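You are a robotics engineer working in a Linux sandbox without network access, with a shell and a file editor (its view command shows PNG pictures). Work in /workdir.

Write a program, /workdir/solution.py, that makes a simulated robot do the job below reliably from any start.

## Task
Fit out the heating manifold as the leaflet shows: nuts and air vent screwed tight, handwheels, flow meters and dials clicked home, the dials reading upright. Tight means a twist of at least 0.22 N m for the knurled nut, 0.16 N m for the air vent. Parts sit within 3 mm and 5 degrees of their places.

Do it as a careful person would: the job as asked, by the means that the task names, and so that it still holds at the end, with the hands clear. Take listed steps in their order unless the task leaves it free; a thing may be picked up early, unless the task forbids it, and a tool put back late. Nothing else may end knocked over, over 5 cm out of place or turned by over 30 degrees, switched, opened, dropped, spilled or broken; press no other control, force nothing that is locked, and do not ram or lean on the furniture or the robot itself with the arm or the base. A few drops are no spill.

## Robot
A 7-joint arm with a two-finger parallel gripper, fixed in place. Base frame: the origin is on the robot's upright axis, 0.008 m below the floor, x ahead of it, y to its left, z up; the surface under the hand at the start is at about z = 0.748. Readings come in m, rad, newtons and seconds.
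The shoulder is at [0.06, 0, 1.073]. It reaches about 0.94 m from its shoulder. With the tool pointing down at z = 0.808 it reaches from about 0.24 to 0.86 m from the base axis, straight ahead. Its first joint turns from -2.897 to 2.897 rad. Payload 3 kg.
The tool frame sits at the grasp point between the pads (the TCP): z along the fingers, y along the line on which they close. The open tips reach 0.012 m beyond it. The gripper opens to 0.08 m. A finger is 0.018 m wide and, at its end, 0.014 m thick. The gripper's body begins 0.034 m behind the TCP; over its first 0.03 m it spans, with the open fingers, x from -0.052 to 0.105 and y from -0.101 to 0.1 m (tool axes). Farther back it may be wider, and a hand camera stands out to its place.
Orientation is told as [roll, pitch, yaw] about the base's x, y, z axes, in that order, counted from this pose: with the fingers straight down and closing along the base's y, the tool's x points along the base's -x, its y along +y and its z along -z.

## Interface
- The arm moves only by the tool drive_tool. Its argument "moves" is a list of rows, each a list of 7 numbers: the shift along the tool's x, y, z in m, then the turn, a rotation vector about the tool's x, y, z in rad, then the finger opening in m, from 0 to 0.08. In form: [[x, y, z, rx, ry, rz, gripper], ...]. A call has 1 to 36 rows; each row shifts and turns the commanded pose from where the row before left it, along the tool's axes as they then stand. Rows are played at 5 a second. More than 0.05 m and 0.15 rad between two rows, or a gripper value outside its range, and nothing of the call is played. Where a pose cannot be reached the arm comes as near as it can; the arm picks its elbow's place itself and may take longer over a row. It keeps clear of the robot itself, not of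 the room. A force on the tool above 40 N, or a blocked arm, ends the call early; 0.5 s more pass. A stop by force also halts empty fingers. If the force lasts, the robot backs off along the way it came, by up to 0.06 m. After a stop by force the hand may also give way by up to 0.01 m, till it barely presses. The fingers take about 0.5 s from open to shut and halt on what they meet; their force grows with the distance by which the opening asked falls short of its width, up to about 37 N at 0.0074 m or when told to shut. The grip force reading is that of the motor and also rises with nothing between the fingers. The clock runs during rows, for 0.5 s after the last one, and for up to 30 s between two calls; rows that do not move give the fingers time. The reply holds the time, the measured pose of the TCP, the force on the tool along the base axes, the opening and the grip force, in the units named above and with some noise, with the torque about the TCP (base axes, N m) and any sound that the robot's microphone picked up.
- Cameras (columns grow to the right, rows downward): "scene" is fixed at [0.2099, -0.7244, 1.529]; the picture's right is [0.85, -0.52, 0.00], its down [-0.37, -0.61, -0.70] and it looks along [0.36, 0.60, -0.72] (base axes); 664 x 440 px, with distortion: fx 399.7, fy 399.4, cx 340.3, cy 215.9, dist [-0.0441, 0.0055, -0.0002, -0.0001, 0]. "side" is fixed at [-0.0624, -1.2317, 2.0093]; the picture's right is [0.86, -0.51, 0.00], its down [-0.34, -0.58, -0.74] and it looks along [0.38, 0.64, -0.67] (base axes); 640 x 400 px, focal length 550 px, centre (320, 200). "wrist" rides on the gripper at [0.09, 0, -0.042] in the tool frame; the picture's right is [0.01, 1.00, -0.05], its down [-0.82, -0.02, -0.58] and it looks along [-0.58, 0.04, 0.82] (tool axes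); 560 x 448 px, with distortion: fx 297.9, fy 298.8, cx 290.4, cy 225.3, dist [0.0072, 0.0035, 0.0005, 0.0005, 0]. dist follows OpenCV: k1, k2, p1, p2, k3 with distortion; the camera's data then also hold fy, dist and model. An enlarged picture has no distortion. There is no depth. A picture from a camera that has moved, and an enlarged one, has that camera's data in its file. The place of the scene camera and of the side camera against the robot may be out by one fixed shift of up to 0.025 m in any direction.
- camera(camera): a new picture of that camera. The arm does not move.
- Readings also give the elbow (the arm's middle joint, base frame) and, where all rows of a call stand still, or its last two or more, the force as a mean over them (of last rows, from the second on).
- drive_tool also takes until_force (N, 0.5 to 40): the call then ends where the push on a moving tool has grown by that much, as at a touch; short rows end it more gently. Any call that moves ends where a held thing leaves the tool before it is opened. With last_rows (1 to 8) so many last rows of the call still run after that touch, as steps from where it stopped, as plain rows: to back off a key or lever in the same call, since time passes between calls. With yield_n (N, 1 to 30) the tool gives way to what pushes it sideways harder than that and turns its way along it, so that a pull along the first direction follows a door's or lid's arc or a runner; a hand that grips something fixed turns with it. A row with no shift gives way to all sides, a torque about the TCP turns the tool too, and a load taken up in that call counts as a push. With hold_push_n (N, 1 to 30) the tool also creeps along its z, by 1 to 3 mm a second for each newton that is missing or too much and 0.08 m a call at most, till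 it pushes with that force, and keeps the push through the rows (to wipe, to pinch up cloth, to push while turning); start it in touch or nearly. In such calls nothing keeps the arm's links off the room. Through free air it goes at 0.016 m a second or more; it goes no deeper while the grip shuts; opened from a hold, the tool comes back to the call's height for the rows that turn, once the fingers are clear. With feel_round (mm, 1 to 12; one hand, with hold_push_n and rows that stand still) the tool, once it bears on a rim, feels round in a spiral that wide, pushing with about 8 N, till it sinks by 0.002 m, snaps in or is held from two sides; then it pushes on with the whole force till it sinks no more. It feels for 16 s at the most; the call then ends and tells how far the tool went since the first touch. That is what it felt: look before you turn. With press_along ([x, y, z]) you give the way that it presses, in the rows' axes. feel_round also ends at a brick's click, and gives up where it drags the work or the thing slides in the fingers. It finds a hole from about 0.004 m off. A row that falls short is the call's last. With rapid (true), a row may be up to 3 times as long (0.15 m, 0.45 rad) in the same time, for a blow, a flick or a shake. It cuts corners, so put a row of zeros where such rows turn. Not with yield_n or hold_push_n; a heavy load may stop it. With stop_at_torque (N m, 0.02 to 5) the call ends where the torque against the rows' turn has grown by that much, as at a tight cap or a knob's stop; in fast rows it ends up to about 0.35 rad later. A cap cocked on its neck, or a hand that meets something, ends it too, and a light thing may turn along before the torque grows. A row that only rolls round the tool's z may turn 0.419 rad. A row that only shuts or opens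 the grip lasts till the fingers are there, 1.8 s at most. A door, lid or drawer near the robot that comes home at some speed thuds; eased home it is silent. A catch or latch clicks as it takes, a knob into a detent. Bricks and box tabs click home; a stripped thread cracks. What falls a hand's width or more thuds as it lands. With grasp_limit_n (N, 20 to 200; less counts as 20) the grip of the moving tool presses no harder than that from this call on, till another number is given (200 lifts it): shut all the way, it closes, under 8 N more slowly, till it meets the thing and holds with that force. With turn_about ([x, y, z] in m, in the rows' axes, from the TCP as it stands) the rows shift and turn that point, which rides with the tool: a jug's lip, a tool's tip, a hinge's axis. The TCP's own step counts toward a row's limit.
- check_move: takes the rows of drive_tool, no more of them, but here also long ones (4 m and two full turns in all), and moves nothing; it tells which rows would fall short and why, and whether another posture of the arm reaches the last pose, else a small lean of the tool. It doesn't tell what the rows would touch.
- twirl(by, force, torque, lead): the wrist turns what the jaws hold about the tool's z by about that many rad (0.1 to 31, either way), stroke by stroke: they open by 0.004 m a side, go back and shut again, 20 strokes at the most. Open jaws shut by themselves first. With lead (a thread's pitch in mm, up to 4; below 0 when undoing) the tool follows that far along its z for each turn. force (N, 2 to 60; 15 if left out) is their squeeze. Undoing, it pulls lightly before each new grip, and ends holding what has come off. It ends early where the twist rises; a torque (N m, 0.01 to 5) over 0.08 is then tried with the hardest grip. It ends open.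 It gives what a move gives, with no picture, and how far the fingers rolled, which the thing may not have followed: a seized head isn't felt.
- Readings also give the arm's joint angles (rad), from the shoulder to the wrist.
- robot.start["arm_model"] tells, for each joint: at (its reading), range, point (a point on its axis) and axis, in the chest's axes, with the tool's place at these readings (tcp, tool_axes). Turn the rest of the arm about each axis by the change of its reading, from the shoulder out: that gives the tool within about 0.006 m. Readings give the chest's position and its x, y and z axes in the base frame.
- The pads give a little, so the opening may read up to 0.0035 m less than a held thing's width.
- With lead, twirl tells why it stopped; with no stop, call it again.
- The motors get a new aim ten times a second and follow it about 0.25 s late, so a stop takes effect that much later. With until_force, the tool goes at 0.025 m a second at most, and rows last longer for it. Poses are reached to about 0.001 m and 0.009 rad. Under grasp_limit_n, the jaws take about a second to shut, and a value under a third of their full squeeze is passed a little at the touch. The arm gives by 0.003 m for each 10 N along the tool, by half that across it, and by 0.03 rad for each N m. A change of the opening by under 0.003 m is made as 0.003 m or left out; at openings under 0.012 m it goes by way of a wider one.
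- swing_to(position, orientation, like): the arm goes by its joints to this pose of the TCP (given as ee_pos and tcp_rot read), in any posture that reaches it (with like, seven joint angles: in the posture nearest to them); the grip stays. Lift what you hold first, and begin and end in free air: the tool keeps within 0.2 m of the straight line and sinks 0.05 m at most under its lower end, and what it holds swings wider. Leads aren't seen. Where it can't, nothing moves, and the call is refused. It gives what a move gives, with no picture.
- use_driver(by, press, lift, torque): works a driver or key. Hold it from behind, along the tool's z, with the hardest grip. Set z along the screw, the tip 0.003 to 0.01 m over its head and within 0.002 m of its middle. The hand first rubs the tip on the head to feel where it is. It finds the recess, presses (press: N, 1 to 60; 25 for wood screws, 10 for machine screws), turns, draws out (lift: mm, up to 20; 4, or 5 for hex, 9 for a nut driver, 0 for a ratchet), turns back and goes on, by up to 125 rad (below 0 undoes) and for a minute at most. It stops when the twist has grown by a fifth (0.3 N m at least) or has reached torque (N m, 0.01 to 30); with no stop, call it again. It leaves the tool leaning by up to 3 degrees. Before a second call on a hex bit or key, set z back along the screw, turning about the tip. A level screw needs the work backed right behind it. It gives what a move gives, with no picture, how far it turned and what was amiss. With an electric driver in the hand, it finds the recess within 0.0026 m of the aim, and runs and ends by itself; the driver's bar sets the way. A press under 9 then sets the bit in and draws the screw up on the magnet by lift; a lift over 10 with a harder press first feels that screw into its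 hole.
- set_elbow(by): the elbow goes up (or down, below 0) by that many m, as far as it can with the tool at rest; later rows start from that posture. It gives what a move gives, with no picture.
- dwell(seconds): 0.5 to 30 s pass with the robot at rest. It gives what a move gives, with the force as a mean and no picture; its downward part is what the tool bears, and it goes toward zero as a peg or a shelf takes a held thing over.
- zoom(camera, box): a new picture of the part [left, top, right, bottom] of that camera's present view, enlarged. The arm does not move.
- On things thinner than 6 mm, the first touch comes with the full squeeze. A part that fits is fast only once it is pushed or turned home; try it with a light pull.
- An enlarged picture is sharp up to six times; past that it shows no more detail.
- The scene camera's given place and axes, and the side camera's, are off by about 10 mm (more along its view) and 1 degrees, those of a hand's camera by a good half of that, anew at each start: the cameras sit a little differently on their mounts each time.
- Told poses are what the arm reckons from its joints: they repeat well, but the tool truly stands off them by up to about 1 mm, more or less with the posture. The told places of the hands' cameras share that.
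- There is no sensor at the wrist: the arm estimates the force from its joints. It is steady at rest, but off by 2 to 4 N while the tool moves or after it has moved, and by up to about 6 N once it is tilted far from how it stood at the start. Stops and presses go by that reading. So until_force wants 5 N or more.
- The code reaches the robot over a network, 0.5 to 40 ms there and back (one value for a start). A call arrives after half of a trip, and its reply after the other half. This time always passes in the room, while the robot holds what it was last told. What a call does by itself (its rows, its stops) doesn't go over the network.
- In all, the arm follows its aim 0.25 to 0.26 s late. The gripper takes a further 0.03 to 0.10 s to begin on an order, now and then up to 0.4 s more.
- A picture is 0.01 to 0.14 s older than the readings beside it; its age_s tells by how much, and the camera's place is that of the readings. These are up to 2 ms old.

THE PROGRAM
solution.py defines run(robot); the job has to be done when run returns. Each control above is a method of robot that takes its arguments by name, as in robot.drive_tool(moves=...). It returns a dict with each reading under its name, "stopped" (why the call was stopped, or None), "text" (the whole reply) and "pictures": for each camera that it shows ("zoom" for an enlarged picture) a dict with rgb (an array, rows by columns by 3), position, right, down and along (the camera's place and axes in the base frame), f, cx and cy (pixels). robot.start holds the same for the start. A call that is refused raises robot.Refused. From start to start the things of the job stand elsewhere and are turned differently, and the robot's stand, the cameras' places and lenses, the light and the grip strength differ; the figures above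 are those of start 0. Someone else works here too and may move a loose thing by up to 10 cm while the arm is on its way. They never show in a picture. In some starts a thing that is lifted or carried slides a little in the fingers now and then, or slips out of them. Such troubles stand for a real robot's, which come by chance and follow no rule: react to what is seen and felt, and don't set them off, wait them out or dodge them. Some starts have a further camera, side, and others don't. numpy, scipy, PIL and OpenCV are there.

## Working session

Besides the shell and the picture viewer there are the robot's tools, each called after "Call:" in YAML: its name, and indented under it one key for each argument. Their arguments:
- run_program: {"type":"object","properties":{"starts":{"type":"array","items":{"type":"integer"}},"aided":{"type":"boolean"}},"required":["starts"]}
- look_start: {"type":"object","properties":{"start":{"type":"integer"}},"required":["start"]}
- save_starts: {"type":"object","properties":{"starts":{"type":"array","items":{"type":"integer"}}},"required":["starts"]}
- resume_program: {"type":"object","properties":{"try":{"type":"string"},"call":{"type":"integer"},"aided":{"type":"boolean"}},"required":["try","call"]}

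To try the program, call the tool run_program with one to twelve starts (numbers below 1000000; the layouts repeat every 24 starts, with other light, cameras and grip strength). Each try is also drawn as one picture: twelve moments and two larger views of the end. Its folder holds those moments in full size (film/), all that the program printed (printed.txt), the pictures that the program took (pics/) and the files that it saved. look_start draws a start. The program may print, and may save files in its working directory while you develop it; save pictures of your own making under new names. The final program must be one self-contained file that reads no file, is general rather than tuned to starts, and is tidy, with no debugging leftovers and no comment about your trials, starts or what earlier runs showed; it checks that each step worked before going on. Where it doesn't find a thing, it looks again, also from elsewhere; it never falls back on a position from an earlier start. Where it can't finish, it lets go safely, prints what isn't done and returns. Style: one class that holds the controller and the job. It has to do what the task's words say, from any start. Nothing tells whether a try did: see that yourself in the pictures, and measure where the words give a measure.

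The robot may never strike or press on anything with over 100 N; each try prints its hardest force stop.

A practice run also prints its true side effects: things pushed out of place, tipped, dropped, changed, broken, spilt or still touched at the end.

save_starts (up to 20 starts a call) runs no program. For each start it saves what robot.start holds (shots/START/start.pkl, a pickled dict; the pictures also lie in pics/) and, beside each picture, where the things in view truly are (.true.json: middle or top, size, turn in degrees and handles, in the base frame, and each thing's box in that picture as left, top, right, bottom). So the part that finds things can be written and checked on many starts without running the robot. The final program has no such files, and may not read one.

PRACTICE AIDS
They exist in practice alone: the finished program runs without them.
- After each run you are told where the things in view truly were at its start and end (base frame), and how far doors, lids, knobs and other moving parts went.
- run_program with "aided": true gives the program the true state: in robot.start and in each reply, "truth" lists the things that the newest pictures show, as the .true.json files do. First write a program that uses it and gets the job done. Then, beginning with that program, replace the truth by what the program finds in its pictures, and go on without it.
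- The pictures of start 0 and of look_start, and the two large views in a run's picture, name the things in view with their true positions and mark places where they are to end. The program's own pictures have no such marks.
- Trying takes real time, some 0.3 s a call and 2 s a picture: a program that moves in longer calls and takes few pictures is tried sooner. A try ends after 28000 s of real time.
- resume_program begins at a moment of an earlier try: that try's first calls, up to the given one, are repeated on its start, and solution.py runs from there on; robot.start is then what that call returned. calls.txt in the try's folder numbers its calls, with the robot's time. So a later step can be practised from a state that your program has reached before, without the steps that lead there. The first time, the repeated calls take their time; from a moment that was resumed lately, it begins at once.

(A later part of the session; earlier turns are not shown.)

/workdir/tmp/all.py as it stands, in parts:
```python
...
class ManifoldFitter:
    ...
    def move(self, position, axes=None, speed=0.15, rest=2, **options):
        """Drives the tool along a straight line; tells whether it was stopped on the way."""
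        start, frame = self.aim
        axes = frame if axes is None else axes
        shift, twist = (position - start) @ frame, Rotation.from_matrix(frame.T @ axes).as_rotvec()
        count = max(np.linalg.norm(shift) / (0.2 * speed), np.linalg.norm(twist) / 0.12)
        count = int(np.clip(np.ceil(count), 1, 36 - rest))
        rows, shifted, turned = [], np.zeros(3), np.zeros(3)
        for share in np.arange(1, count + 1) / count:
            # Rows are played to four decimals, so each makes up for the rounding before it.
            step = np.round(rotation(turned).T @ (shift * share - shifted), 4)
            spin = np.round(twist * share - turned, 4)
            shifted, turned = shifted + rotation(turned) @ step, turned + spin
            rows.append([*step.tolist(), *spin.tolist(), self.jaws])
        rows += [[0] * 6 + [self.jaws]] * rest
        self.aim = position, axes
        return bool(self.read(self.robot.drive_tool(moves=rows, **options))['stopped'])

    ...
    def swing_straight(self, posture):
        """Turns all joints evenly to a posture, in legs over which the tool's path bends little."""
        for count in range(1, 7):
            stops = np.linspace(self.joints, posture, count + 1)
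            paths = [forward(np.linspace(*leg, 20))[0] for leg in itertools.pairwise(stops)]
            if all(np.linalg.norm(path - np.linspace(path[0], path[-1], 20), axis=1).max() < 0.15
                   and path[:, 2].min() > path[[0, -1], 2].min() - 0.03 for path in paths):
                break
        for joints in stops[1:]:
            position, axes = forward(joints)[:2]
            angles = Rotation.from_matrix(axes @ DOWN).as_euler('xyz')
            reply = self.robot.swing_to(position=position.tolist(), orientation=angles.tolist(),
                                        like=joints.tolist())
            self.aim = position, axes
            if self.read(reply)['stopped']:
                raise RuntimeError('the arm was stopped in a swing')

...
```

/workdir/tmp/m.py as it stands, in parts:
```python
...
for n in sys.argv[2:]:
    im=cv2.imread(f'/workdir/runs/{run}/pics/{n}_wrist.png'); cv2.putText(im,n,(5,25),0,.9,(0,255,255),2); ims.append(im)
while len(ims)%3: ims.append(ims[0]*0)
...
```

View /workdir/tmp/o.png

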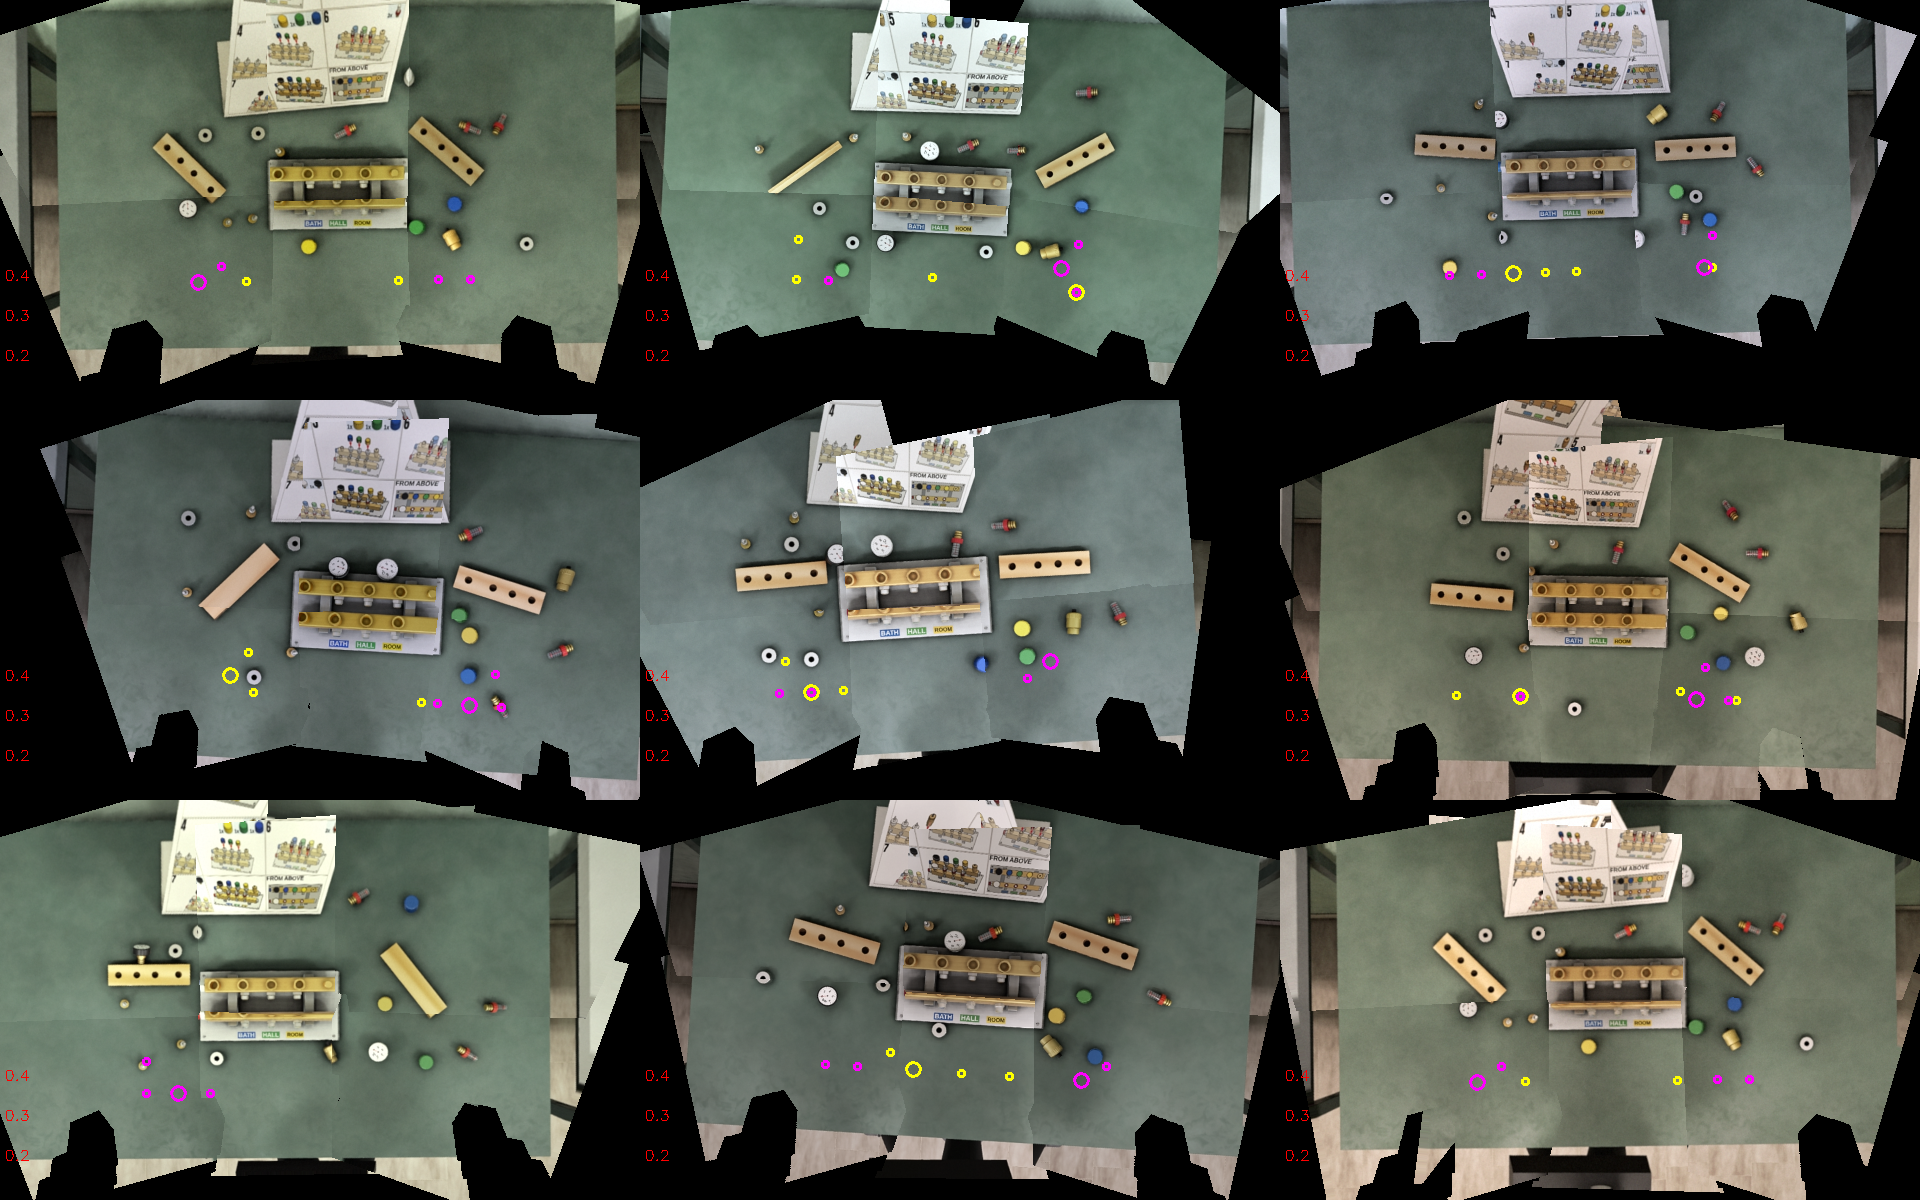

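```bash
cd /workdir && cmp solution.py tmp/final_v10.py && echo final_v10
```

```text
final_v10
```

Call:
run_program:
  starts: [192,193,194,195,196,197,198,199,200,201,202,203]

```text
start 192: the program ran to its end; ended at 1068 s after 361 calls; force stops 0; side effects: none; picture: runs/069_start192/film.png
truly, at the start (base frame, m): valve insert middle [0.727, 0.046, 0.77], turned -150.0 degrees; valve insert middle [0.79, 0.072, 0.77], turned 141.0 degrees; valve insert middle [0.605, 0.261, 0.77], turned 123.0 degrees; knurled nut middle [0.798, 0.294, 0.755], turned 23.0 degrees; knurled nut middle [0.504, 0.197, 0.755], turned 8.0 degrees; knurled nut middle [0.847, 0.111, 0.755], turned 170.0 degrees; blue handwheel middle [0.561, -0.478, 0.759], turned -93.0 degrees; green handwheel middle [0.578, -0.319, 0.759], turned -96.0 degrees; yellow handwheel middle [0.548, -0.397, 0.759], turned -95.0 degrees; flow meter middle [0.472, -0.283, 0.759], turned 150.0 degrees; flow meter middle [0.744, -0.178, 0.759], turned 139.0 degrees; flow meter middle [0.475, -0.503, 0.759], turned 11.0 degrees; pressure gauge middle [0.55, 0.108, 0.767], turned 68.0 degrees; dial thermometer middle [0.355, -0.475, 0.767], turned -15.0 degrees; air vent middle [0.487, -0.377, 0.764], turned -106.0 degrees; meter block middle [0.697, -0.445, 0.757], turned 103.0 degrees
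truly, at the end (base frame, m): valve insert middle [0.649, -0.165, 0.831], turned -148.0 degrees; valve insert middle [0.656, -0.105, 0.831], turned 144.0 degrees; valve insert middle [0.663, -0.045, 0.831], turned 151.0 degrees; knurled nut middle [0.655, -0.105, 0.823], turned -13.0 degrees; knurled nut middle [0.662, -0.046, 0.823], turned 4.0 degrees; knurled nut middle [0.649, -0.165, 0.823], turned 175.0 degrees; blue handwheel middle [0.662, -0.046, 0.854], turned -86.0 degrees; green handwheel middle [0.655, -0.105, 0.854], turned 151.0 degrees; yellow handwheel middle [0.649, -0.165, 0.854], turned -95.0 degrees; flow meter middle [0.569, -0.156, 0.836], turned 180.0 degrees; flow meter middle [0.576, -0.096, 0.836], turned -112.0 degrees; flow meter middle [0.583, -0.037, 0.836], turned -138.0 degrees; pressure gauge middle [0.669, 0.016, 0.828], turned -97.0 degrees; dial thermometer middle [0.59, 0.025, 0.828], turned -97.0 degrees; air vent middle [0.642, -0.227, 0.836], turned 50.0 degrees; valve block middle [0.687, 0.196, 0.757], turned -110.0 degrees

start 193: the program ran to its end; ended at 1154 s after 399 calls; force stops 2, the hardest at 44 N; side effects: none; picture: runs/069_start193/film.png
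truly, at the start (base frame, m): valve insert middle [0.787, 0.322, 0.764], turned -65.0 degrees; valve insert middle [0.599, 0.378, 0.764], turned 126.0 degrees; valve insert middle [0.752, 0.378, 0.764], turned -39.0 degrees; knurled nut middle [0.773, 0.259, 0.75], turned 62.0 degrees; knurled nut middle [0.576, 0.551, 0.75], turned -128.0 degrees; knurled nut middle [0.489, 0.337, 0.75], turned -116.0 degrees; blue handwheel middle [0.492, -0.118, 0.753], turned -90.0 degrees; green handwheel middle [0.62, -0.113, 0.753], turned -105.0 degrees; yellow handwheel middle [0.587, -0.182, 0.753], turned -74.0 degrees; flow meter middle [0.882, -0.254, 0.753], turned 47.0 degrees; flow meter middle [0.809, 0.018, 0.753], turned -82.0 degrees; flow meter middle [0.886, -0.204, 0.753], turned -105.0 degrees; pressure gauge middle [0.773, 0.138, 0.761], turned 21.0 degrees; dial thermometer middle [0.54, -0.266, 0.761], turned 102.0 degrees; air vent middle [0.461, -0.246, 0.758], turned -92.0 degrees
truly, at the end (base frame, m): valve insert middle [0.668, 0.141, 0.821], turned -83.0 degrees; valve insert middle [0.674, 0.085, 0.821], turned -116.0 degrees; valve insert middle [0.661, 0.197, 0.821], turned 36.0 degrees; knurled nut middle [0.674, 0.085, 0.813], turned 117.0 degrees; knurled nut middle [0.668, 0.141, 0.813], turned -125.0 degrees; knurled nut middle [0.661, 0.197, 0.813], turned -121.0 degrees; blue handwheel middle [0.661, 0.197, 0.842], turned 163.0 degrees; green handwheel middle [0.668, 0.141, 0.842], turned -84.0 degrees; yellow handwheel middle [0.674, 0.085, 0.842], turned 4.0 degrees; flow meter middle [0.6, 0.076, 0.826], turned -170.0 degrees; flow meter middle [0.587, 0.188, 0.826], turned 129.0 degrees; flow meter middle [0.593, 0.132, 0.826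], turned -13.0 degrees; pressure gauge middle [0.655, 0.255, 0.818], turned -84.0 degrees; dial thermometer middle [0.58, 0.246, 0.818], turned -84.0 degrees; air vent middle [0.681, 0.027, 0.825], turned 83.0 degrees; valve block middle [0.67, 0.51, 0.766], turned -78.0 degrees

start 194: the program ran to its end; ended at 1376 s after 463 calls; force stops 0; side effects: none; picture: runs/069_start194/film.png
truly, at the start (base frame, m): valve insert middle [0.646, 0.242, 0.761], turned -124.0 degrees; valve insert middle [0.831, 0.191, 0.761], turned 76.0 degrees; valve insert middle [0.839, 0.281, 0.761], turned 36.0 degrees; knurled nut middle [0.629, -0.188, 0.744], turned 9.0 degrees; knurled nut middle [0.511, 0.086, 0.744], turned 93.0 degrees; knurled nut middle [0.628, 0.391, 0.744], turned -176.0 degrees; blue handwheel middle [0.765, 0.141, 0.748], turned -59.0 degrees; green handwheel middle [0.639, -0.26, 0.748], turned -90.0 degrees; yellow handwheel middle [0.656, -0.348, 0.748], turned -66.0 degrees; flow meter middle [0.849, -0.35, 0.749], turned -36.0 degrees; flow meter middle [0.57, -0.334, 0.749], turned -153.0 degrees; flow meter middle [0.536, -0.443, 0.749], turned 1.0 degrees; pressure gauge middle [0.562, 0.289, 0.757], turned -63.0 degrees; dial thermometer middle [0.863, -0.239, 0.757], turned -174.0 degrees; air vent middle [0.506, -0.229, 0.753], turned -106.0 degrees
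truly, at the end (base frame, m): valve insert middle [0.707, 0.044, 0.824], turned 131.0 degrees; valve insert middle [0.704, 0.107, 0.824], turned -98.0 degrees; valve insert middle [0.711, -0.02, 0.824], turned 70.0 degrees; knurled nut middle [0.707, 0.043, 0.816], turned -35.0 degrees; knurled nut middle [0.711, -0.02, 0.816], turned 108.0 degrees; knurled nut middle [0.703, 0.107, 0.816], turned 96.0 degrees; blue handwheel middle [0.703, 0.107, 0.849], turned 116.0 degrees; green handwheel middle [0.707, 0.043, 0.849], turned -147.0 degrees; yellow handwheel middle [0.711, -0.02, 0.849], turned -67.0 degrees; flow meter middle [0.627, -0.025, 0.83], turned 164.0 degrees; flow meter middle [0.623, 0.038, 0.83], turned -43.0 degrees; flow meter middle [0.619, 0.101, 0.83], turned 132.0 degrees; pressure gauge middle [0.699, 0.172, 0.821], turned -86.0 degrees; dial thermometer middle [0.615, 0.167, 0.821], turned -87.0 degrees; air vent middle [0.715, -0.085, 0.829], turned -68.0 degrees; valve block middle [0.737, 0.385, 0.746], turned -77.0 degrees

start 195: the program ran to its end; ended at 1475 s after 499 calls; force stops 0; side effects: none; picture: runs/069_start195/film.png
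truly, at the start (base frame, m): valve insert middle [0.337, 0.813, 0.768], turned -133.0 degrees; valve insert middle [0.277, 0.443, 0.768], turned 141.0 degrees; valve insert middle [0.512, 0.653, 0.768], turned -135.0 degrees; knurled nut middle [0.599, 0.567, 0.752], turned 74.0 degrees; knurled nut middle [0.721, 0.199, 0.752], turned -39.0 degrees; knurled nut middle [0.192, 0.574, 0.752], turned 4.0 degrees; blue handwheel middle [0.177, 0.702, 0.756], turned -50.0 degrees; green handwheel middle [0.722, 0.115, 0.756], turned -14.0 degrees; yellow handwheel middle [0.687, 0.259, 0.756], turned -45.0 degrees; flow meter middle [0.72, 0.457, 0.756], turned 34.0 degrees; flow meter middle [0.901, 0.086, 0.756], turned -7.0 degrees; flow meter middle [0.773, -0.025, 0.756], turned -42.0 degrees; pressure gauge middle [0.468, 0.763, 0.765], turned -168.0 degrees; dial thermometer middle [0.455, 0.344, 0.765], turned -11.0 degrees; air vent middle [0.644, 0.187, 0.761], turned 31.0 degrees
truly, at the end (base frame, m): valve insert middle [0.622, 0.402, 0.831], turned -44.0 degrees; valve insert middle [0.534, 0.49, 0.831], turned 146.0 degrees; valve insert middle [0.578, 0.445, 0.831], turned -120.0 degrees; knurled nut middle [0.622, 0.402, 0.823], turned 9.0 degrees; knurled nut middle [0.578, 0.446, 0.823], turned 123.0 degrees; knurled nut middle [0.534, 0.489, 0.823], turned 130.0 degrees; blue handwheel middle [0.534, 0.489, 0.855], turned -56.0 degrees; green handwheel middle [0.578, 0.446, 0.855], turned -71.0 degrees; yellow handwheel middle [0.622, 0.402, 0.855], turned -83.0 degrees; flow meter middle [0.564, 0.343, 0.836], turned 48.0 degrees; flow meter middle [0.52, 0.387, 0.836], turned -106.0 degrees; flow meter middle [0.476, 0.431, 0.836], turned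 120.0 degrees; pressure gauge middle [0.489, 0.535, 0.828], turned -45.0 degrees; dial thermometer middle [0.43, 0.476, 0.828], turned -44.0 degrees; air vent middle [0.668, 0.356, 0.835], turned -44.0 degrees; valve block middle [0.324, 0.693, 0.754], turned -64.0 degrees

start 196: the program ran to its end; ended at 1142 s after 404 calls; force stops 0; side effects: none; picture: runs/069_start196/film.png
truly, at the start (base frame, m): valve insert middle [0.836, 0.417, 0.756], turned -88.0 degrees; valve insert middle [0.736, 0.138, 0.756], turned 135.0 degrees; valve insert middle [0.581, 0.414, 0.756], turned -106.0 degrees; knurled nut middle [0.488, 0.005, 0.741], turned 179.0 degrees; knurled nut middle [0.473, -0.073, 0.741], turned -3.0 degrees; knurled nut middle [0.73, 0.247, 0.741], turned -53.0 degrees; blue handwheel middle [0.61, -0.162, 0.745], turned -97.0 degrees; green handwheel middle [0.57, -0.217, 0.745], turned -101.0 degrees; yellow handwheel middle [0.587, 0.356, 0.745], turned -110.0 degrees; flow meter middle [0.837, -0.255, 0.745], turned -91.0 degrees; flow meter middle [0.513, -0.14, 0.745], turned -114.0 degrees; flow meter middle [0.745, -0.052, 0.745], turned 99.0 degrees; pressure gauge middle [0.502, 0.161, 0.753], turned -50.0 degrees; dial thermometer middle [0.44, -0.283, 0.753], turned -4.0 degrees; air vent middle [0.425, -0.169, 0.749], turned -140.0 degrees; meter block middle [0.724, -0.209, 0.743], turned -61.0 degrees
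truly, at the end (base frame, m): valve insert middle [0.662, 0.052, 0.814], turned 44.0 degrees; valve insert middle [0.663, 0.111, 0.814], turned -62.0 degrees; valve insert middle [0.664, 0.169, 0.814], turned -111.0 degrees; knurled nut middle [0.664, 0.168, 0.807], turned -54.0 degrees; knurled nut middle [0.663, 0.11, 0.807], turned 156.0 degrees; knurled nut middle [0.661, 0.052, 0.807], turned -109.0 degrees; blue handwheel middle [0.664, 0.168, 0.837], turned -80.0 degrees; green handwheel middle [0.663, 0.11, 0.837], turned -56.0 degrees; yellow handwheel middle [0.661, 0.052, 0.837], turned -88.0 degrees; flow meter middle [0.584, 0.054, 0.82], turned -110.0 degrees; flow meter middle [0.587, 0.17, 0.82], turned 150.0 degrees; flow meter middle [0.585, 0.112, 0.82], turned -103.0 degrees; pressure gauge middle [0.665, 0.228, 0.812], turned -91.0 degrees; dial thermometer middle [0.588, 0.23, 0.812], turned -91.0 degrees; air vent middle [0.66, -0.007, 0.819], turned -180.0 degrees; valve block middle [0.692, 0.46, 0.743], turned -116.0 degrees

start 197: the program ran to its end; ended at 1325 s after 487 calls; force stops 0; side effects: none; picture: runs/069_start197/film.png
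truly, at the start (base frame, m): valve insert middle [0.612, 0.554, 0.77], turned -56.0 degrees; valve insert middle [0.803, 0.136, 0.77], turned 119.0 degrees; valve insert middle [0.525, 0.519, 0.77], turned -139.0 degrees; knurled nut middle [0.574, 0.45, 0.754], turned 59.0 degrees; knurled nut middle [0.761, 0.292, 0.754], turned -74.0 degrees; knurled nut middle [0.439, 0.309, 0.754], turned 49.0 degrees; blue handwheel middle [0.622, -0.148, 0.757], turned -100.0 degrees; green handwheel middle [0.531, -0.141, 0.757], turned -63.0 degrees; yellow handwheel middle [0.554, -0.211, 0.757], turned -102.0 degrees; flow meter middle [0.702, -0.232, 0.758], turned 42.0 degrees; flow meter middle [0.61, -0.342, 0.758], turned 87.0 degrees; flow meter middle [0.87, -0.096, 0.758], turned -107.0 degrees; pressure gauge middle [0.502, 0.234, 0.766], turned -91.0 degrees; dial thermometer middle [0.467, -0.065, 0.766], turned -123.0 degrees; air vent middle [0.87, -0.303, 0.763], turned -14.0 degrees
truly, at the end (base frame, m): valve insert middle [0.682, 0.098, 0.832], turned -73.0 degrees; valve insert middle [0.689, 0.036, 0.832], turned 136.0 degrees; valve insert middle [0.676, 0.16, 0.832], turned -122.0 degrees; knurled nut middle [0.683, 0.098, 0.824], turned -29.0 degrees; knurled nut middle [0.689, 0.036, 0.824], turned 12.0 degrees; knurled nut middle [0.676, 0.16, 0.824], turned 131.0 degrees; blue handwheel middle [0.676, 0.16, 0.856], turned 175.0 degrees; green handwheel middle [0.682, 0.098, 0.856], turned -97.0 degrees; yellow handwheel middle [0.689, 0.036, 0.856], turned -140.0 degrees; flow meter middle [0.6, 0.089, 0.838], turned -103.0 degrees; flow meter middle [0.594, 0.151, 0.838], turned 137.0 degrees; flow meter middle [0.944, -0.238, 0.758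], turned -164.0 degrees; pressure gauge middle [0.502, 0.234, 0.766], turned -91.0 degrees; dial thermometer middle [0.467, -0.065, 0.766], turned -123.0 degrees; air vent middle [0.695, -0.028, 0.837], turned 56.0 degrees; meter block middle [0.752, -0.228, 0.755], turned 69.0 degrees
Stopped because no flow meter was found that the fingers can get at. Not fitted: flow meter, pressure gauge, thermometer.

start 198: the program ran to its end; ended at 1067 s after 379 calls; force stops 0; side effects: none; picture: runs/069_start198/film.png
truly, at the start (base frame, m): valve insert middle [0.813, 0.237, 0.772], turned 93.0 degrees; valve insert middle [0.669, 0.349, 0.772], turned -107.0 degrees; valve insert middle [0.609, 0.413, 0.772], turned -165.0 degrees; knurled nut middle [0.816, 0.343, 0.757], turned 2.0 degrees; knurled nut middle [0.519, 0.168, 0.757], turned -41.0 degrees; knurled nut middle [0.693, -0.162, 0.757], turned -43.0 degrees; blue handwheel middle [0.531, 0.307, 0.76], turned -69.0 degrees; green handwheel middle [0.7, -0.112, 0.76], turned -81.0 degrees; yellow handwheel middle [0.713, -0.281, 0.76], turned -53.0 degrees; flow meter middle [0.611, -0.334, 0.761], turned 29.0 degrees; flow meter middle [0.682, -0.344, 0.761], turned -74.0 degrees; flow meter middle [0.622, -0.184, 0.761], turned -50.0 degrees; pressure gauge middle [0.827, 0.439, 0.769], turned 129.0 degrees; dial thermometer middle [0.645, -0.411, 0.769], turned -146.0 degrees; air vent middle [0.864, -0.321, 0.765], turned -73.0 degrees
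truly, at the end (base frame, m): valve insert middle [0.747, 0.038, 0.83], turned 110.0 degrees; valve insert middle [0.739, 0.154, 0.83], turned -56.0 degrees; valve insert middle [0.743, 0.095, 0.83], turned -160.0 degrees; knurled nut middle [0.747, 0.037, 0.823], turned -77.0 degrees; knurled nut middle [0.739, 0.154, 0.823], turned 58.0 degrees; knurled nut middle [0.743, 0.096, 0.823], turned 88.0 degrees; blue handwheel middle [0.739, 0.154, 0.853], turned 173.0 degrees; green handwheel middle [0.743, 0.096, 0.853], turned 72.0 degrees; yellow handwheel middle [0.747, 0.037, 0.853], turned -53.0 degrees; flow meter middle [0.665, 0.091, 0.836], turned -105.0 degrees; flow meter middle [0.669, 0.032, 0.836], turned -93.0 degrees; flow meter middle [0.662, 0.149, 0.836], turned 112.0 degrees; pressure gauge middle [0.735, 0.214, 0.828], turned -86.0 degrees; dial thermometer middle [0.658, 0.209, 0.828], turned -86.0 degrees; air vent middle [0.751, -0.023, 0.835], turned 18.0 degrees; valve block middle [0.729, 0.366, 0.758], turned -70.0 degrees

start 199: the program ran to its end; ended at 1397 s after 479 calls; force stops 0; side effects: none; picture: runs/069_start199/film.png
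truly, at the start (base frame, m): valve insert middle [0.715, 0.433, 0.758], turned -28.0 degrees; valve insert middle [0.344, 0.417, 0.758], turned -123.0 degrees; valve insert middle [0.402, 0.424, 0.758], turned -129.0 degrees; knurled nut middle [0.407, 0.362, 0.743], turned -3.0 degrees; knurled nut middle [0.748, 0.333, 0.743], turned -160.0 degrees; knurled nut middle [0.439, -0.105, 0.743], turned 132.0 degrees; blue handwheel middle [0.499, 0.523, 0.746], turned -88.0 degrees; green handwheel middle [0.487, -0.045, 0.746], turned -45.0 degrees; yellow handwheel middle [0.547, -0.101, 0.746], turned -86.0 degrees; flow meter middle [0.481, -0.272, 0.747], turned -74.0 degrees; flow meter middle [0.758, 0.003, 0.747], turned 105.0 degrees; flow meter middle [0.781, -0.103, 0.747], turned -43.0 degrees; pressure gauge middle [0.749, 0.259, 0.755], turned -92.0 degrees; dial thermometer middle [0.724, 0.135, 0.755], turned 95.0 degrees; air vent middle [0.759, -0.304, 0.751], turned 106.0 degrees; valve block middle [0.602, 0.523, 0.744], turned -60.0 degrees
truly, at the end (base frame, m): valve insert middle [0.626, 0.164, 0.817], turned -114.0 degrees; valve insert middle [0.63, 0.106, 0.817], turned 140.0 degrees; valve insert middle [0.621, 0.223, 0.817], turned -114.0 degrees; knurled nut middle [0.621, 0.223, 0.81], turned -129.0 degrees; knurled nut middle [0.631, 0.106, 0.81], turned 78.0 degrees; knurled nut middle [0.626, 0.164, 0.81], turned 7.0 degrees; blue handwheel middle [0.621, 0.223, 0.84], turned -48.0 degrees; green handwheel middle [0.626, 0.164, 0.84], turned -91.0 degrees; yellow handwheel middle [0.631, 0.106, 0.84], turned -75.0 degrees; flow meter middle [0.542, 0.216, 0.822], turned -52.0 degrees; flow meter middle [0.552, 0.099, 0.822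], turned -126.0 degrees; flow meter middle [0.547, 0.158, 0.822], turned 176.0 degrees; pressure gauge middle [0.615, 0.284, 0.814], turned -85.0 degrees; dial thermometer middle [0.537, 0.277, 0.814], turned -85.0 degrees; air vent middle [0.636, 0.045, 0.822], turned -92.0 degrees; valve block middle [0.602, 0.523, 0.744], turned -60.0 degrees

start 200: the program ran to its end; ended at 1239 s after 398 calls; force stops 0; side effects: none; picture: runs/069_start200/film.png
truly, at the start (base frame, m): valve insert middle [0.619, -0.129, 0.767], turned 115.0 degrees; valve insert middle [0.683, 0.054, 0.767], turned -70.0 degrees; valve insert middle [0.84, -0.271, 0.767], turned -72.0 degrees; knurled nut middle [0.884, -0.037, 0.752], turned -41.0 degrees; knurled nut middle [0.767, -0.338, 0.752], turned -29.0 degrees; knurled nut middle [0.671, -0.116, 0.752], turned -153.0 degrees; blue handwheel middle [0.168, -0.558, 0.756], turned -136.0 degrees; green handwheel middle [0.277, -0.573, 0.756], turned -109.0 degrees; yellow handwheel middle [0.323, -0.563, 0.756], turned -132.0 degrees; flow meter middle [0.15, -0.709, 0.756], turned 1.0 degrees; flow meter middle [0.242, -0.523, 0.756], turned 90.0 degrees; flow meter middle [0.223, -0.743, 0.756], turned 15.0 degrees; pressure gauge middle [0.545, -0.49, 0.764], turned 94.0 degrees; dial thermometer middle [0.124, -0.589, 0.764], turned 77.0 degrees; air vent middle [0.06, -0.658, 0.76], turned 136.0 degrees
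truly, at the end (base frame, m): valve insert middle [0.566, -0.38, 0.823], turned 165.0 degrees; valve insert middle [0.526, -0.419, 0.823], turned -54.0 degrees; valve insert middle [0.485, -0.458, 0.823], turned -89.0 degrees; knurled nut middle [0.485, -0.458, 0.816], turned 82.0 degrees; knurled nut middle [0.526, -0.419, 0.816], turned 163.0 degrees; knurled nut middle [0.566, -0.38, 0.816], turned 115.0 degrees; blue handwheel middle [0.566, -0.38, 0.845], turned -63.0 degrees; green handwheel middle [0.526, -0.419, 0.845], turned -177.0 degrees; yellow handwheel middle [0.485, -0.458, 0.845], turned 148.0 degrees; flow meter middle [0.515, -0.326, 0.828], turned 128.0 degrees; flow meter middle [0.474, -0.364, 0.828], turned -178.0 degrees; flow meter middle [0.433, -0.403, 0.828], turned -145.0 degrees; pressure gauge middle [0.609, -0.34, 0.821], turned -137.0 degrees; dial thermometer middle [0.557, -0.286, 0.821], turned -137.0 degrees; air vent middle [0.443, -0.498, 0.828], turned 149.0 degrees; valve block middle [0.814, -0.203, 0.754], turned 176.0 degrees

start 201: the program ran to its end; ended at 1117 s after 374 calls; force stops 0; side effects: none; picture: runs/069_start201/film.png
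truly, at the start (base frame, m): valve insert middle [0.557, 0.21, 0.77], turned -68.0 degrees; valve insert middle [0.668, 0.26, 0.77], turned -30.0 degrees; valve insert middle [0.821, -0.01, 0.77], turned 90.0 degrees; knurled nut middle [0.493, -0.209, 0.756], turned -164.0 degrees; knurled nut middle [0.483, 0.103, 0.756], turned -51.0 degrees; knurled nut middle [0.604, 0.175, 0.756], turned -102.0 degrees; blue handwheel middle [0.606, -0.486, 0.759], turned -57.0 degrees; green handwheel middle [0.481, -0.354, 0.759], turned -79.0 degrees; yellow handwheel middle [0.55, -0.335, 0.759], turned -96.0 degrees; flow meter middle [0.766, -0.257, 0.759], turned 111.0 degrees; flow meter middle [0.809, -0.126, 0.759], turned 81.0 degrees; flow meter middle [0.778, -0.206, 0.759], turned -43.0 degrees; pressure gauge middle [0.736, 0.069, 0.767], turned -10.0 degrees; dial thermometer middle [0.414, -0.329, 0.767], turned -106.0 degrees; air vent middle [0.636, -0.628, 0.763], turned -85.0 degrees
truly, at the end (base frame, m): valve insert middle [0.687, -0.082, 0.826], turned -17.0 degrees; valve insert middle [0.681, -0.137, 0.826], turned -45.0 degrees; valve insert middle [0.675, -0.192, 0.826], turned 107.0 degrees; knurled nut middle [0.676, -0.192, 0.818], turned 83.0 degrees; knurled nut middle [0.681, -0.137, 0.818], turned -122.0 degrees; knurled nut middle [0.687, -0.082, 0.818], turned 144.0 degrees; blue handwheel middle [0.687, -0.082, 0.847], turned 5.0 degrees; green handwheel middle [0.681, -0.137, 0.847], turned -114.0 degrees; yellow handwheel middle [0.676, -0.192, 0.847], turned -84.0 degrees; flow meter middle [0.608, -0.129, 0.83], turned -134.0 degrees; flow meter middle [0.614, -0.074, 0.83], turned 103.0 degrees; flow meter middle [0.602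, -0.184, 0.83], turned -157.0 degrees; pressure gauge middle [0.693, -0.025, 0.823], turned -96.0 degrees; dial thermometer middle [0.62, -0.017, 0.823], turned -96.0 degrees; air vent middle [0.67, -0.249, 0.83], turned -93.0 degrees; valve block middle [0.791, 0.192, 0.757], turned -134.0 degrees

start 202: the program ran to its end; ended at 1182 s after 415 calls; force stops 0; side effects: none; picture: runs/069_start202/film.png
truly, at the start (base frame, m): valve insert middle [0.493, 0.03, 0.759], turned 2.0 degrees; valve insert middle [0.519, 0.288, 0.759], turned -112.0 degrees; valve insert middle [0.551, 0.376, 0.759], turned 145.0 degrees; knurled nut middle [0.824, 0.324, 0.743], turned -134.0 degrees; knurled nut middle [0.433, 0.118, 0.743], turned -80.0 degrees; knurled nut middle [0.802, 0.134, 0.743], turned -167.0 degrees; blue handwheel middle [0.59, -0.476, 0.747], turned -98.0 degrees; green handwheel middle [0.577, -0.371, 0.747], turned -103.0 degrees; yellow handwheel middle [0.599, -0.287, 0.747], turned -128.0 degrees; flow meter middle [0.504, -0.244, 0.747], turned 128.0 degrees; flow meter middle [0.683, -0.563, 0.747], turned 151.0 degrees; flow meter middle [0.764, -0.227, 0.747], turned 43.0 degrees; pressure gauge middle [0.868, 0.218, 0.756], turned 171.0 degrees; dial thermometer middle [0.784, -0.075, 0.756], turned 169.0 degrees; air vent middle [0.516, -0.337, 0.752], turned -104.0 degrees
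truly, at the end (base frame, m): valve insert middle [0.676, -0.153, 0.819], turned -15.0 degrees; valve insert middle [0.688, -0.034, 0.819], turned -106.0 degrees; valve insert middle [0.682, -0.094, 0.819], turned 150.0 degrees; knurled nut middle [0.677, -0.153, 0.811], turned -180.0 degrees; knurled nut middle [0.682, -0.094, 0.811], turned -127.0 degrees; knurled nut middle [0.687, -0.034, 0.811], turned -115.0 degrees; blue handwheel middle [0.687, -0.034, 0.842], turned 166.0 degrees; green handwheel middle [0.682, -0.094, 0.842], turned -126.0 degrees; yellow handwheel middle [0.677, -0.153, 0.842], turned -129.0 degrees; flow meter middle [0.603, -0.086, 0.824], turned -45.0 degrees; flow meter middle [0.608, -0.027, 0.824], turned -118.0 degrees; flow meter middle [0.598, -0.146, 0.824], turned -152.0 degrees; pressure gauge middle [0.693, 0.027, 0.816], turned -95.0 degrees; dial thermometer middle [0.614, 0.034, 0.816], turned -95.0 degrees; air vent middle [0.671, -0.214, 0.823], turned 71.0 degrees; valve block middle [0.715, 0.258, 0.745], turned -70.0 degrees

start 203: the program ran to its end; ended at 1346 s after 458 calls; force stops 0; side effects: none; picture: runs/069_start203/film.png
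truly, at the start (base frame, m): valve insert middle [0.335, 0.834, 0.76], turned -82.0 degrees; valve insert middle [0.364, 0.772, 0.76], turned 140.0 degrees; valve insert middle [0.42, 0.324, 0.76], turned 55.0 degrees; knurled nut middle [0.603, 0.531, 0.745], turned 107.0 degrees; knurled nut middle [0.259, 0.53, 0.745], turned 162.0 degrees; knurled nut middle [0.343, 0.601, 0.745], turned -22.0 degrees; blue handwheel middle [0.771, 0.158, 0.748], turned -68.0 degrees; green handwheel middle [0.648, 0.284, 0.748], turned -77.0 degrees; yellow handwheel middle [0.698, 0.22, 0.748], turned -45.0 degrees; flow meter middle [0.549, 0.15, 0.749], turned -86.0 degrees; flow meter middle [0.62, 0.191, 0.749], turned -137.0 degrees; flow meter middle [0.757, 0.258, 0.748], turned 147.0 degrees; pressure gauge middle [0.138, 0.562, 0.757], turned 87.0 degrees; dial thermometer middle [0.644, 0.096, 0.757], turned 42.0 degrees; air vent middle [0.881, 0.109, 0.753], turned 49.0 degrees
truly, at the end (base frame, m): valve insert middle [0.558, 0.47, 0.819], turned 30.0 degrees; valve insert middle [0.602, 0.43, 0.819], turned -93.0 degrees; valve insert middle [0.514, 0.51, 0.819], turned 72.0 degrees; knurled nut middle [0.602, 0.43, 0.812], turned -143.0 degrees; knurled nut middle [0.515, 0.51, 0.812], turned 106.0 degrees; knurled nut middle [0.558, 0.47, 0.812], turned -21.0 degrees; blue handwheel middle [0.515, 0.51, 0.842], turned -85.0 degrees; green handwheel middle [0.558, 0.47, 0.842], turned -24.0 degrees; yellow handwheel middle [0.602, 0.43, 0.842], turned -46.0 degrees; flow meter middle [0.461, 0.452, 0.825], turned 145.0 degrees; flow meter middle [0.505, 0.412, 0.825], turned -103.0 degrees; flow meter middle [0.548, 0.372, 0.825], turned -104.0 degrees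; pressure gauge middle [0.47, 0.552, 0.817], turned -42.0 degrees; dial thermometer middle [0.416, 0.494, 0.817], turned -43.0 degrees; air vent middle [0.647, 0.388, 0.824], turned -64.0 degrees; valve block middle [0.378, 0.699, 0.746], turned 4.0 degrees
```

```bash
cd /workdir; sed -n 215,345p runs/069_start197/calls.txt | sed 's/drive_tool/d/; s/swing_to/s/; s/ s / /' | tr '\n' ';'; echo; ls runs/069_start197/pics | grep png | sed 's/_wrist.png//' | tr '\n' ' '; grep -n camera runs/069_start197/calls.txt | cut -d: -f1 | tr '\n' ' '
```

```text
215 756.6 d;216 758.3 d;217 763.6 s;218 764.9 d;219 764.9 camera;220 767.2 s;221 768.1 d;222 768.1 camera;223 769.6 s;224 770.5 d;225 770.5 camera;226 772.3 s;227 773.2 d;228 773.2 camera;229 775.8 s;230 776.7 d;231 776.7 camera;232 778.6 s;233 780.5 s;234 782.4 s;235 783.3 d;236 783.3 camera;237 803.0 s;238 804.1 d;239 806.0 d;240 806.0 camera;241 808.5 d;242 812.0 d;243 813.1 d;244 815.6 d;245 818.0 s;246 819.5 d;247 821.0 d;248 823.5 d;249 826.6 d;250 828.2 d;251 829.9 d;252 833.3 s;253 834.5 s;254 836.3 d;255 838.0 d;256 838.1 camera;257 840.8 d;258 844.9 d;259 846.0 d;260 848.5 d;261 850.3 s;262 852.2 s;263 853.7 d;264 855.2 d;265 858.3 d;266 859.5 d;267 860.6 d;268 861.8 d;269 862.9 d;270 865.4 d;271 866.3 d;272 868.0 d;273 871.1 s;274 873.2 s;275 874.4 d;276 876.3 d;277 876.3 camera;278 879.1 d;279 882.6 d;280 883.7 d;281 886.2 d;282 892.4 s;283 894.9 d;284 900.5 d;285 901.6 d;286 904.1 d;287 910.2 s;288 911.1 d;289 912.8 d;290 912.8 camera;291 915.0 d;292 918.5 d;293 919.6 d;294 922.1 d;295 926.6 s;296 928.1 d;297 929.6 d;298 932.8 d;299 934.0 d;300 935.1 d;301 936.4 d;302 937.5 d;303 940.0 d;304 941.1 d;305 943.0 d;306 949.8 s;307 951.4 d;308 953.1 d;309 953.1 camera;310 955.7 d;311 960.0 d;312 961.1 d;313 963.6 d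;314 965.0 s;315 972.2 s;316 973.7 d;317 973.7 camera;318 976.0 s;319 976.9 d;320 976.9 camera;321 978.3 s;322 979.2 d;323 979.2 camera;324 981.2 s;325 982.1 d;326 982.1 camera;327 984.5 s;328 985.4 d;329 985.4 camera;330 987.4 s;331 989.2 s;332 991.1 s;333 992.0 d;334 992.1 camera;335 1010.9 s;336 1013.0 s;337 1013.9 d;338 1013.9 camera;339 1015.6 s;340 1016.5 d;341 1016.5 camera;342 1018.1 s;343 1019.0 d;344 1019.0 camera;345 1020.9 s;
000_scene.png 000_side.png 000 004 007 011 015 018 022 025 030 035 039 042 046 049 053 058 076 093 111 134 157 178 194 215 231 247 255 258 261 264 267 273 277 294 316 329 349 358 361 364 367 370 375 379 383 386 389 392 395 398 401 404 407 411 414 418 421 424 427 430 435 440 443 446 449 452 455 458 461 464 467 471 474 478 481 484 487 490 495 500 503 506 509 512 515 518 521 524 527 530 533 3 6 9 12 15 18 21 25 29 32 35 38 41 44 48 62 76 90 109 128 147 161 181 196 211 219 222 225 228 231 236 240 256 277 290 309 317 320 323 326 329 334 338 341 344 347 350 353 356 359 362 365 368 371 375 378 381 384 387 392 396 399 402 405 408 411 414 417 420 423 426 429 433 436 439 442 445 450 454 457 460 463 466 469 472 475 478 481 484 487 
```

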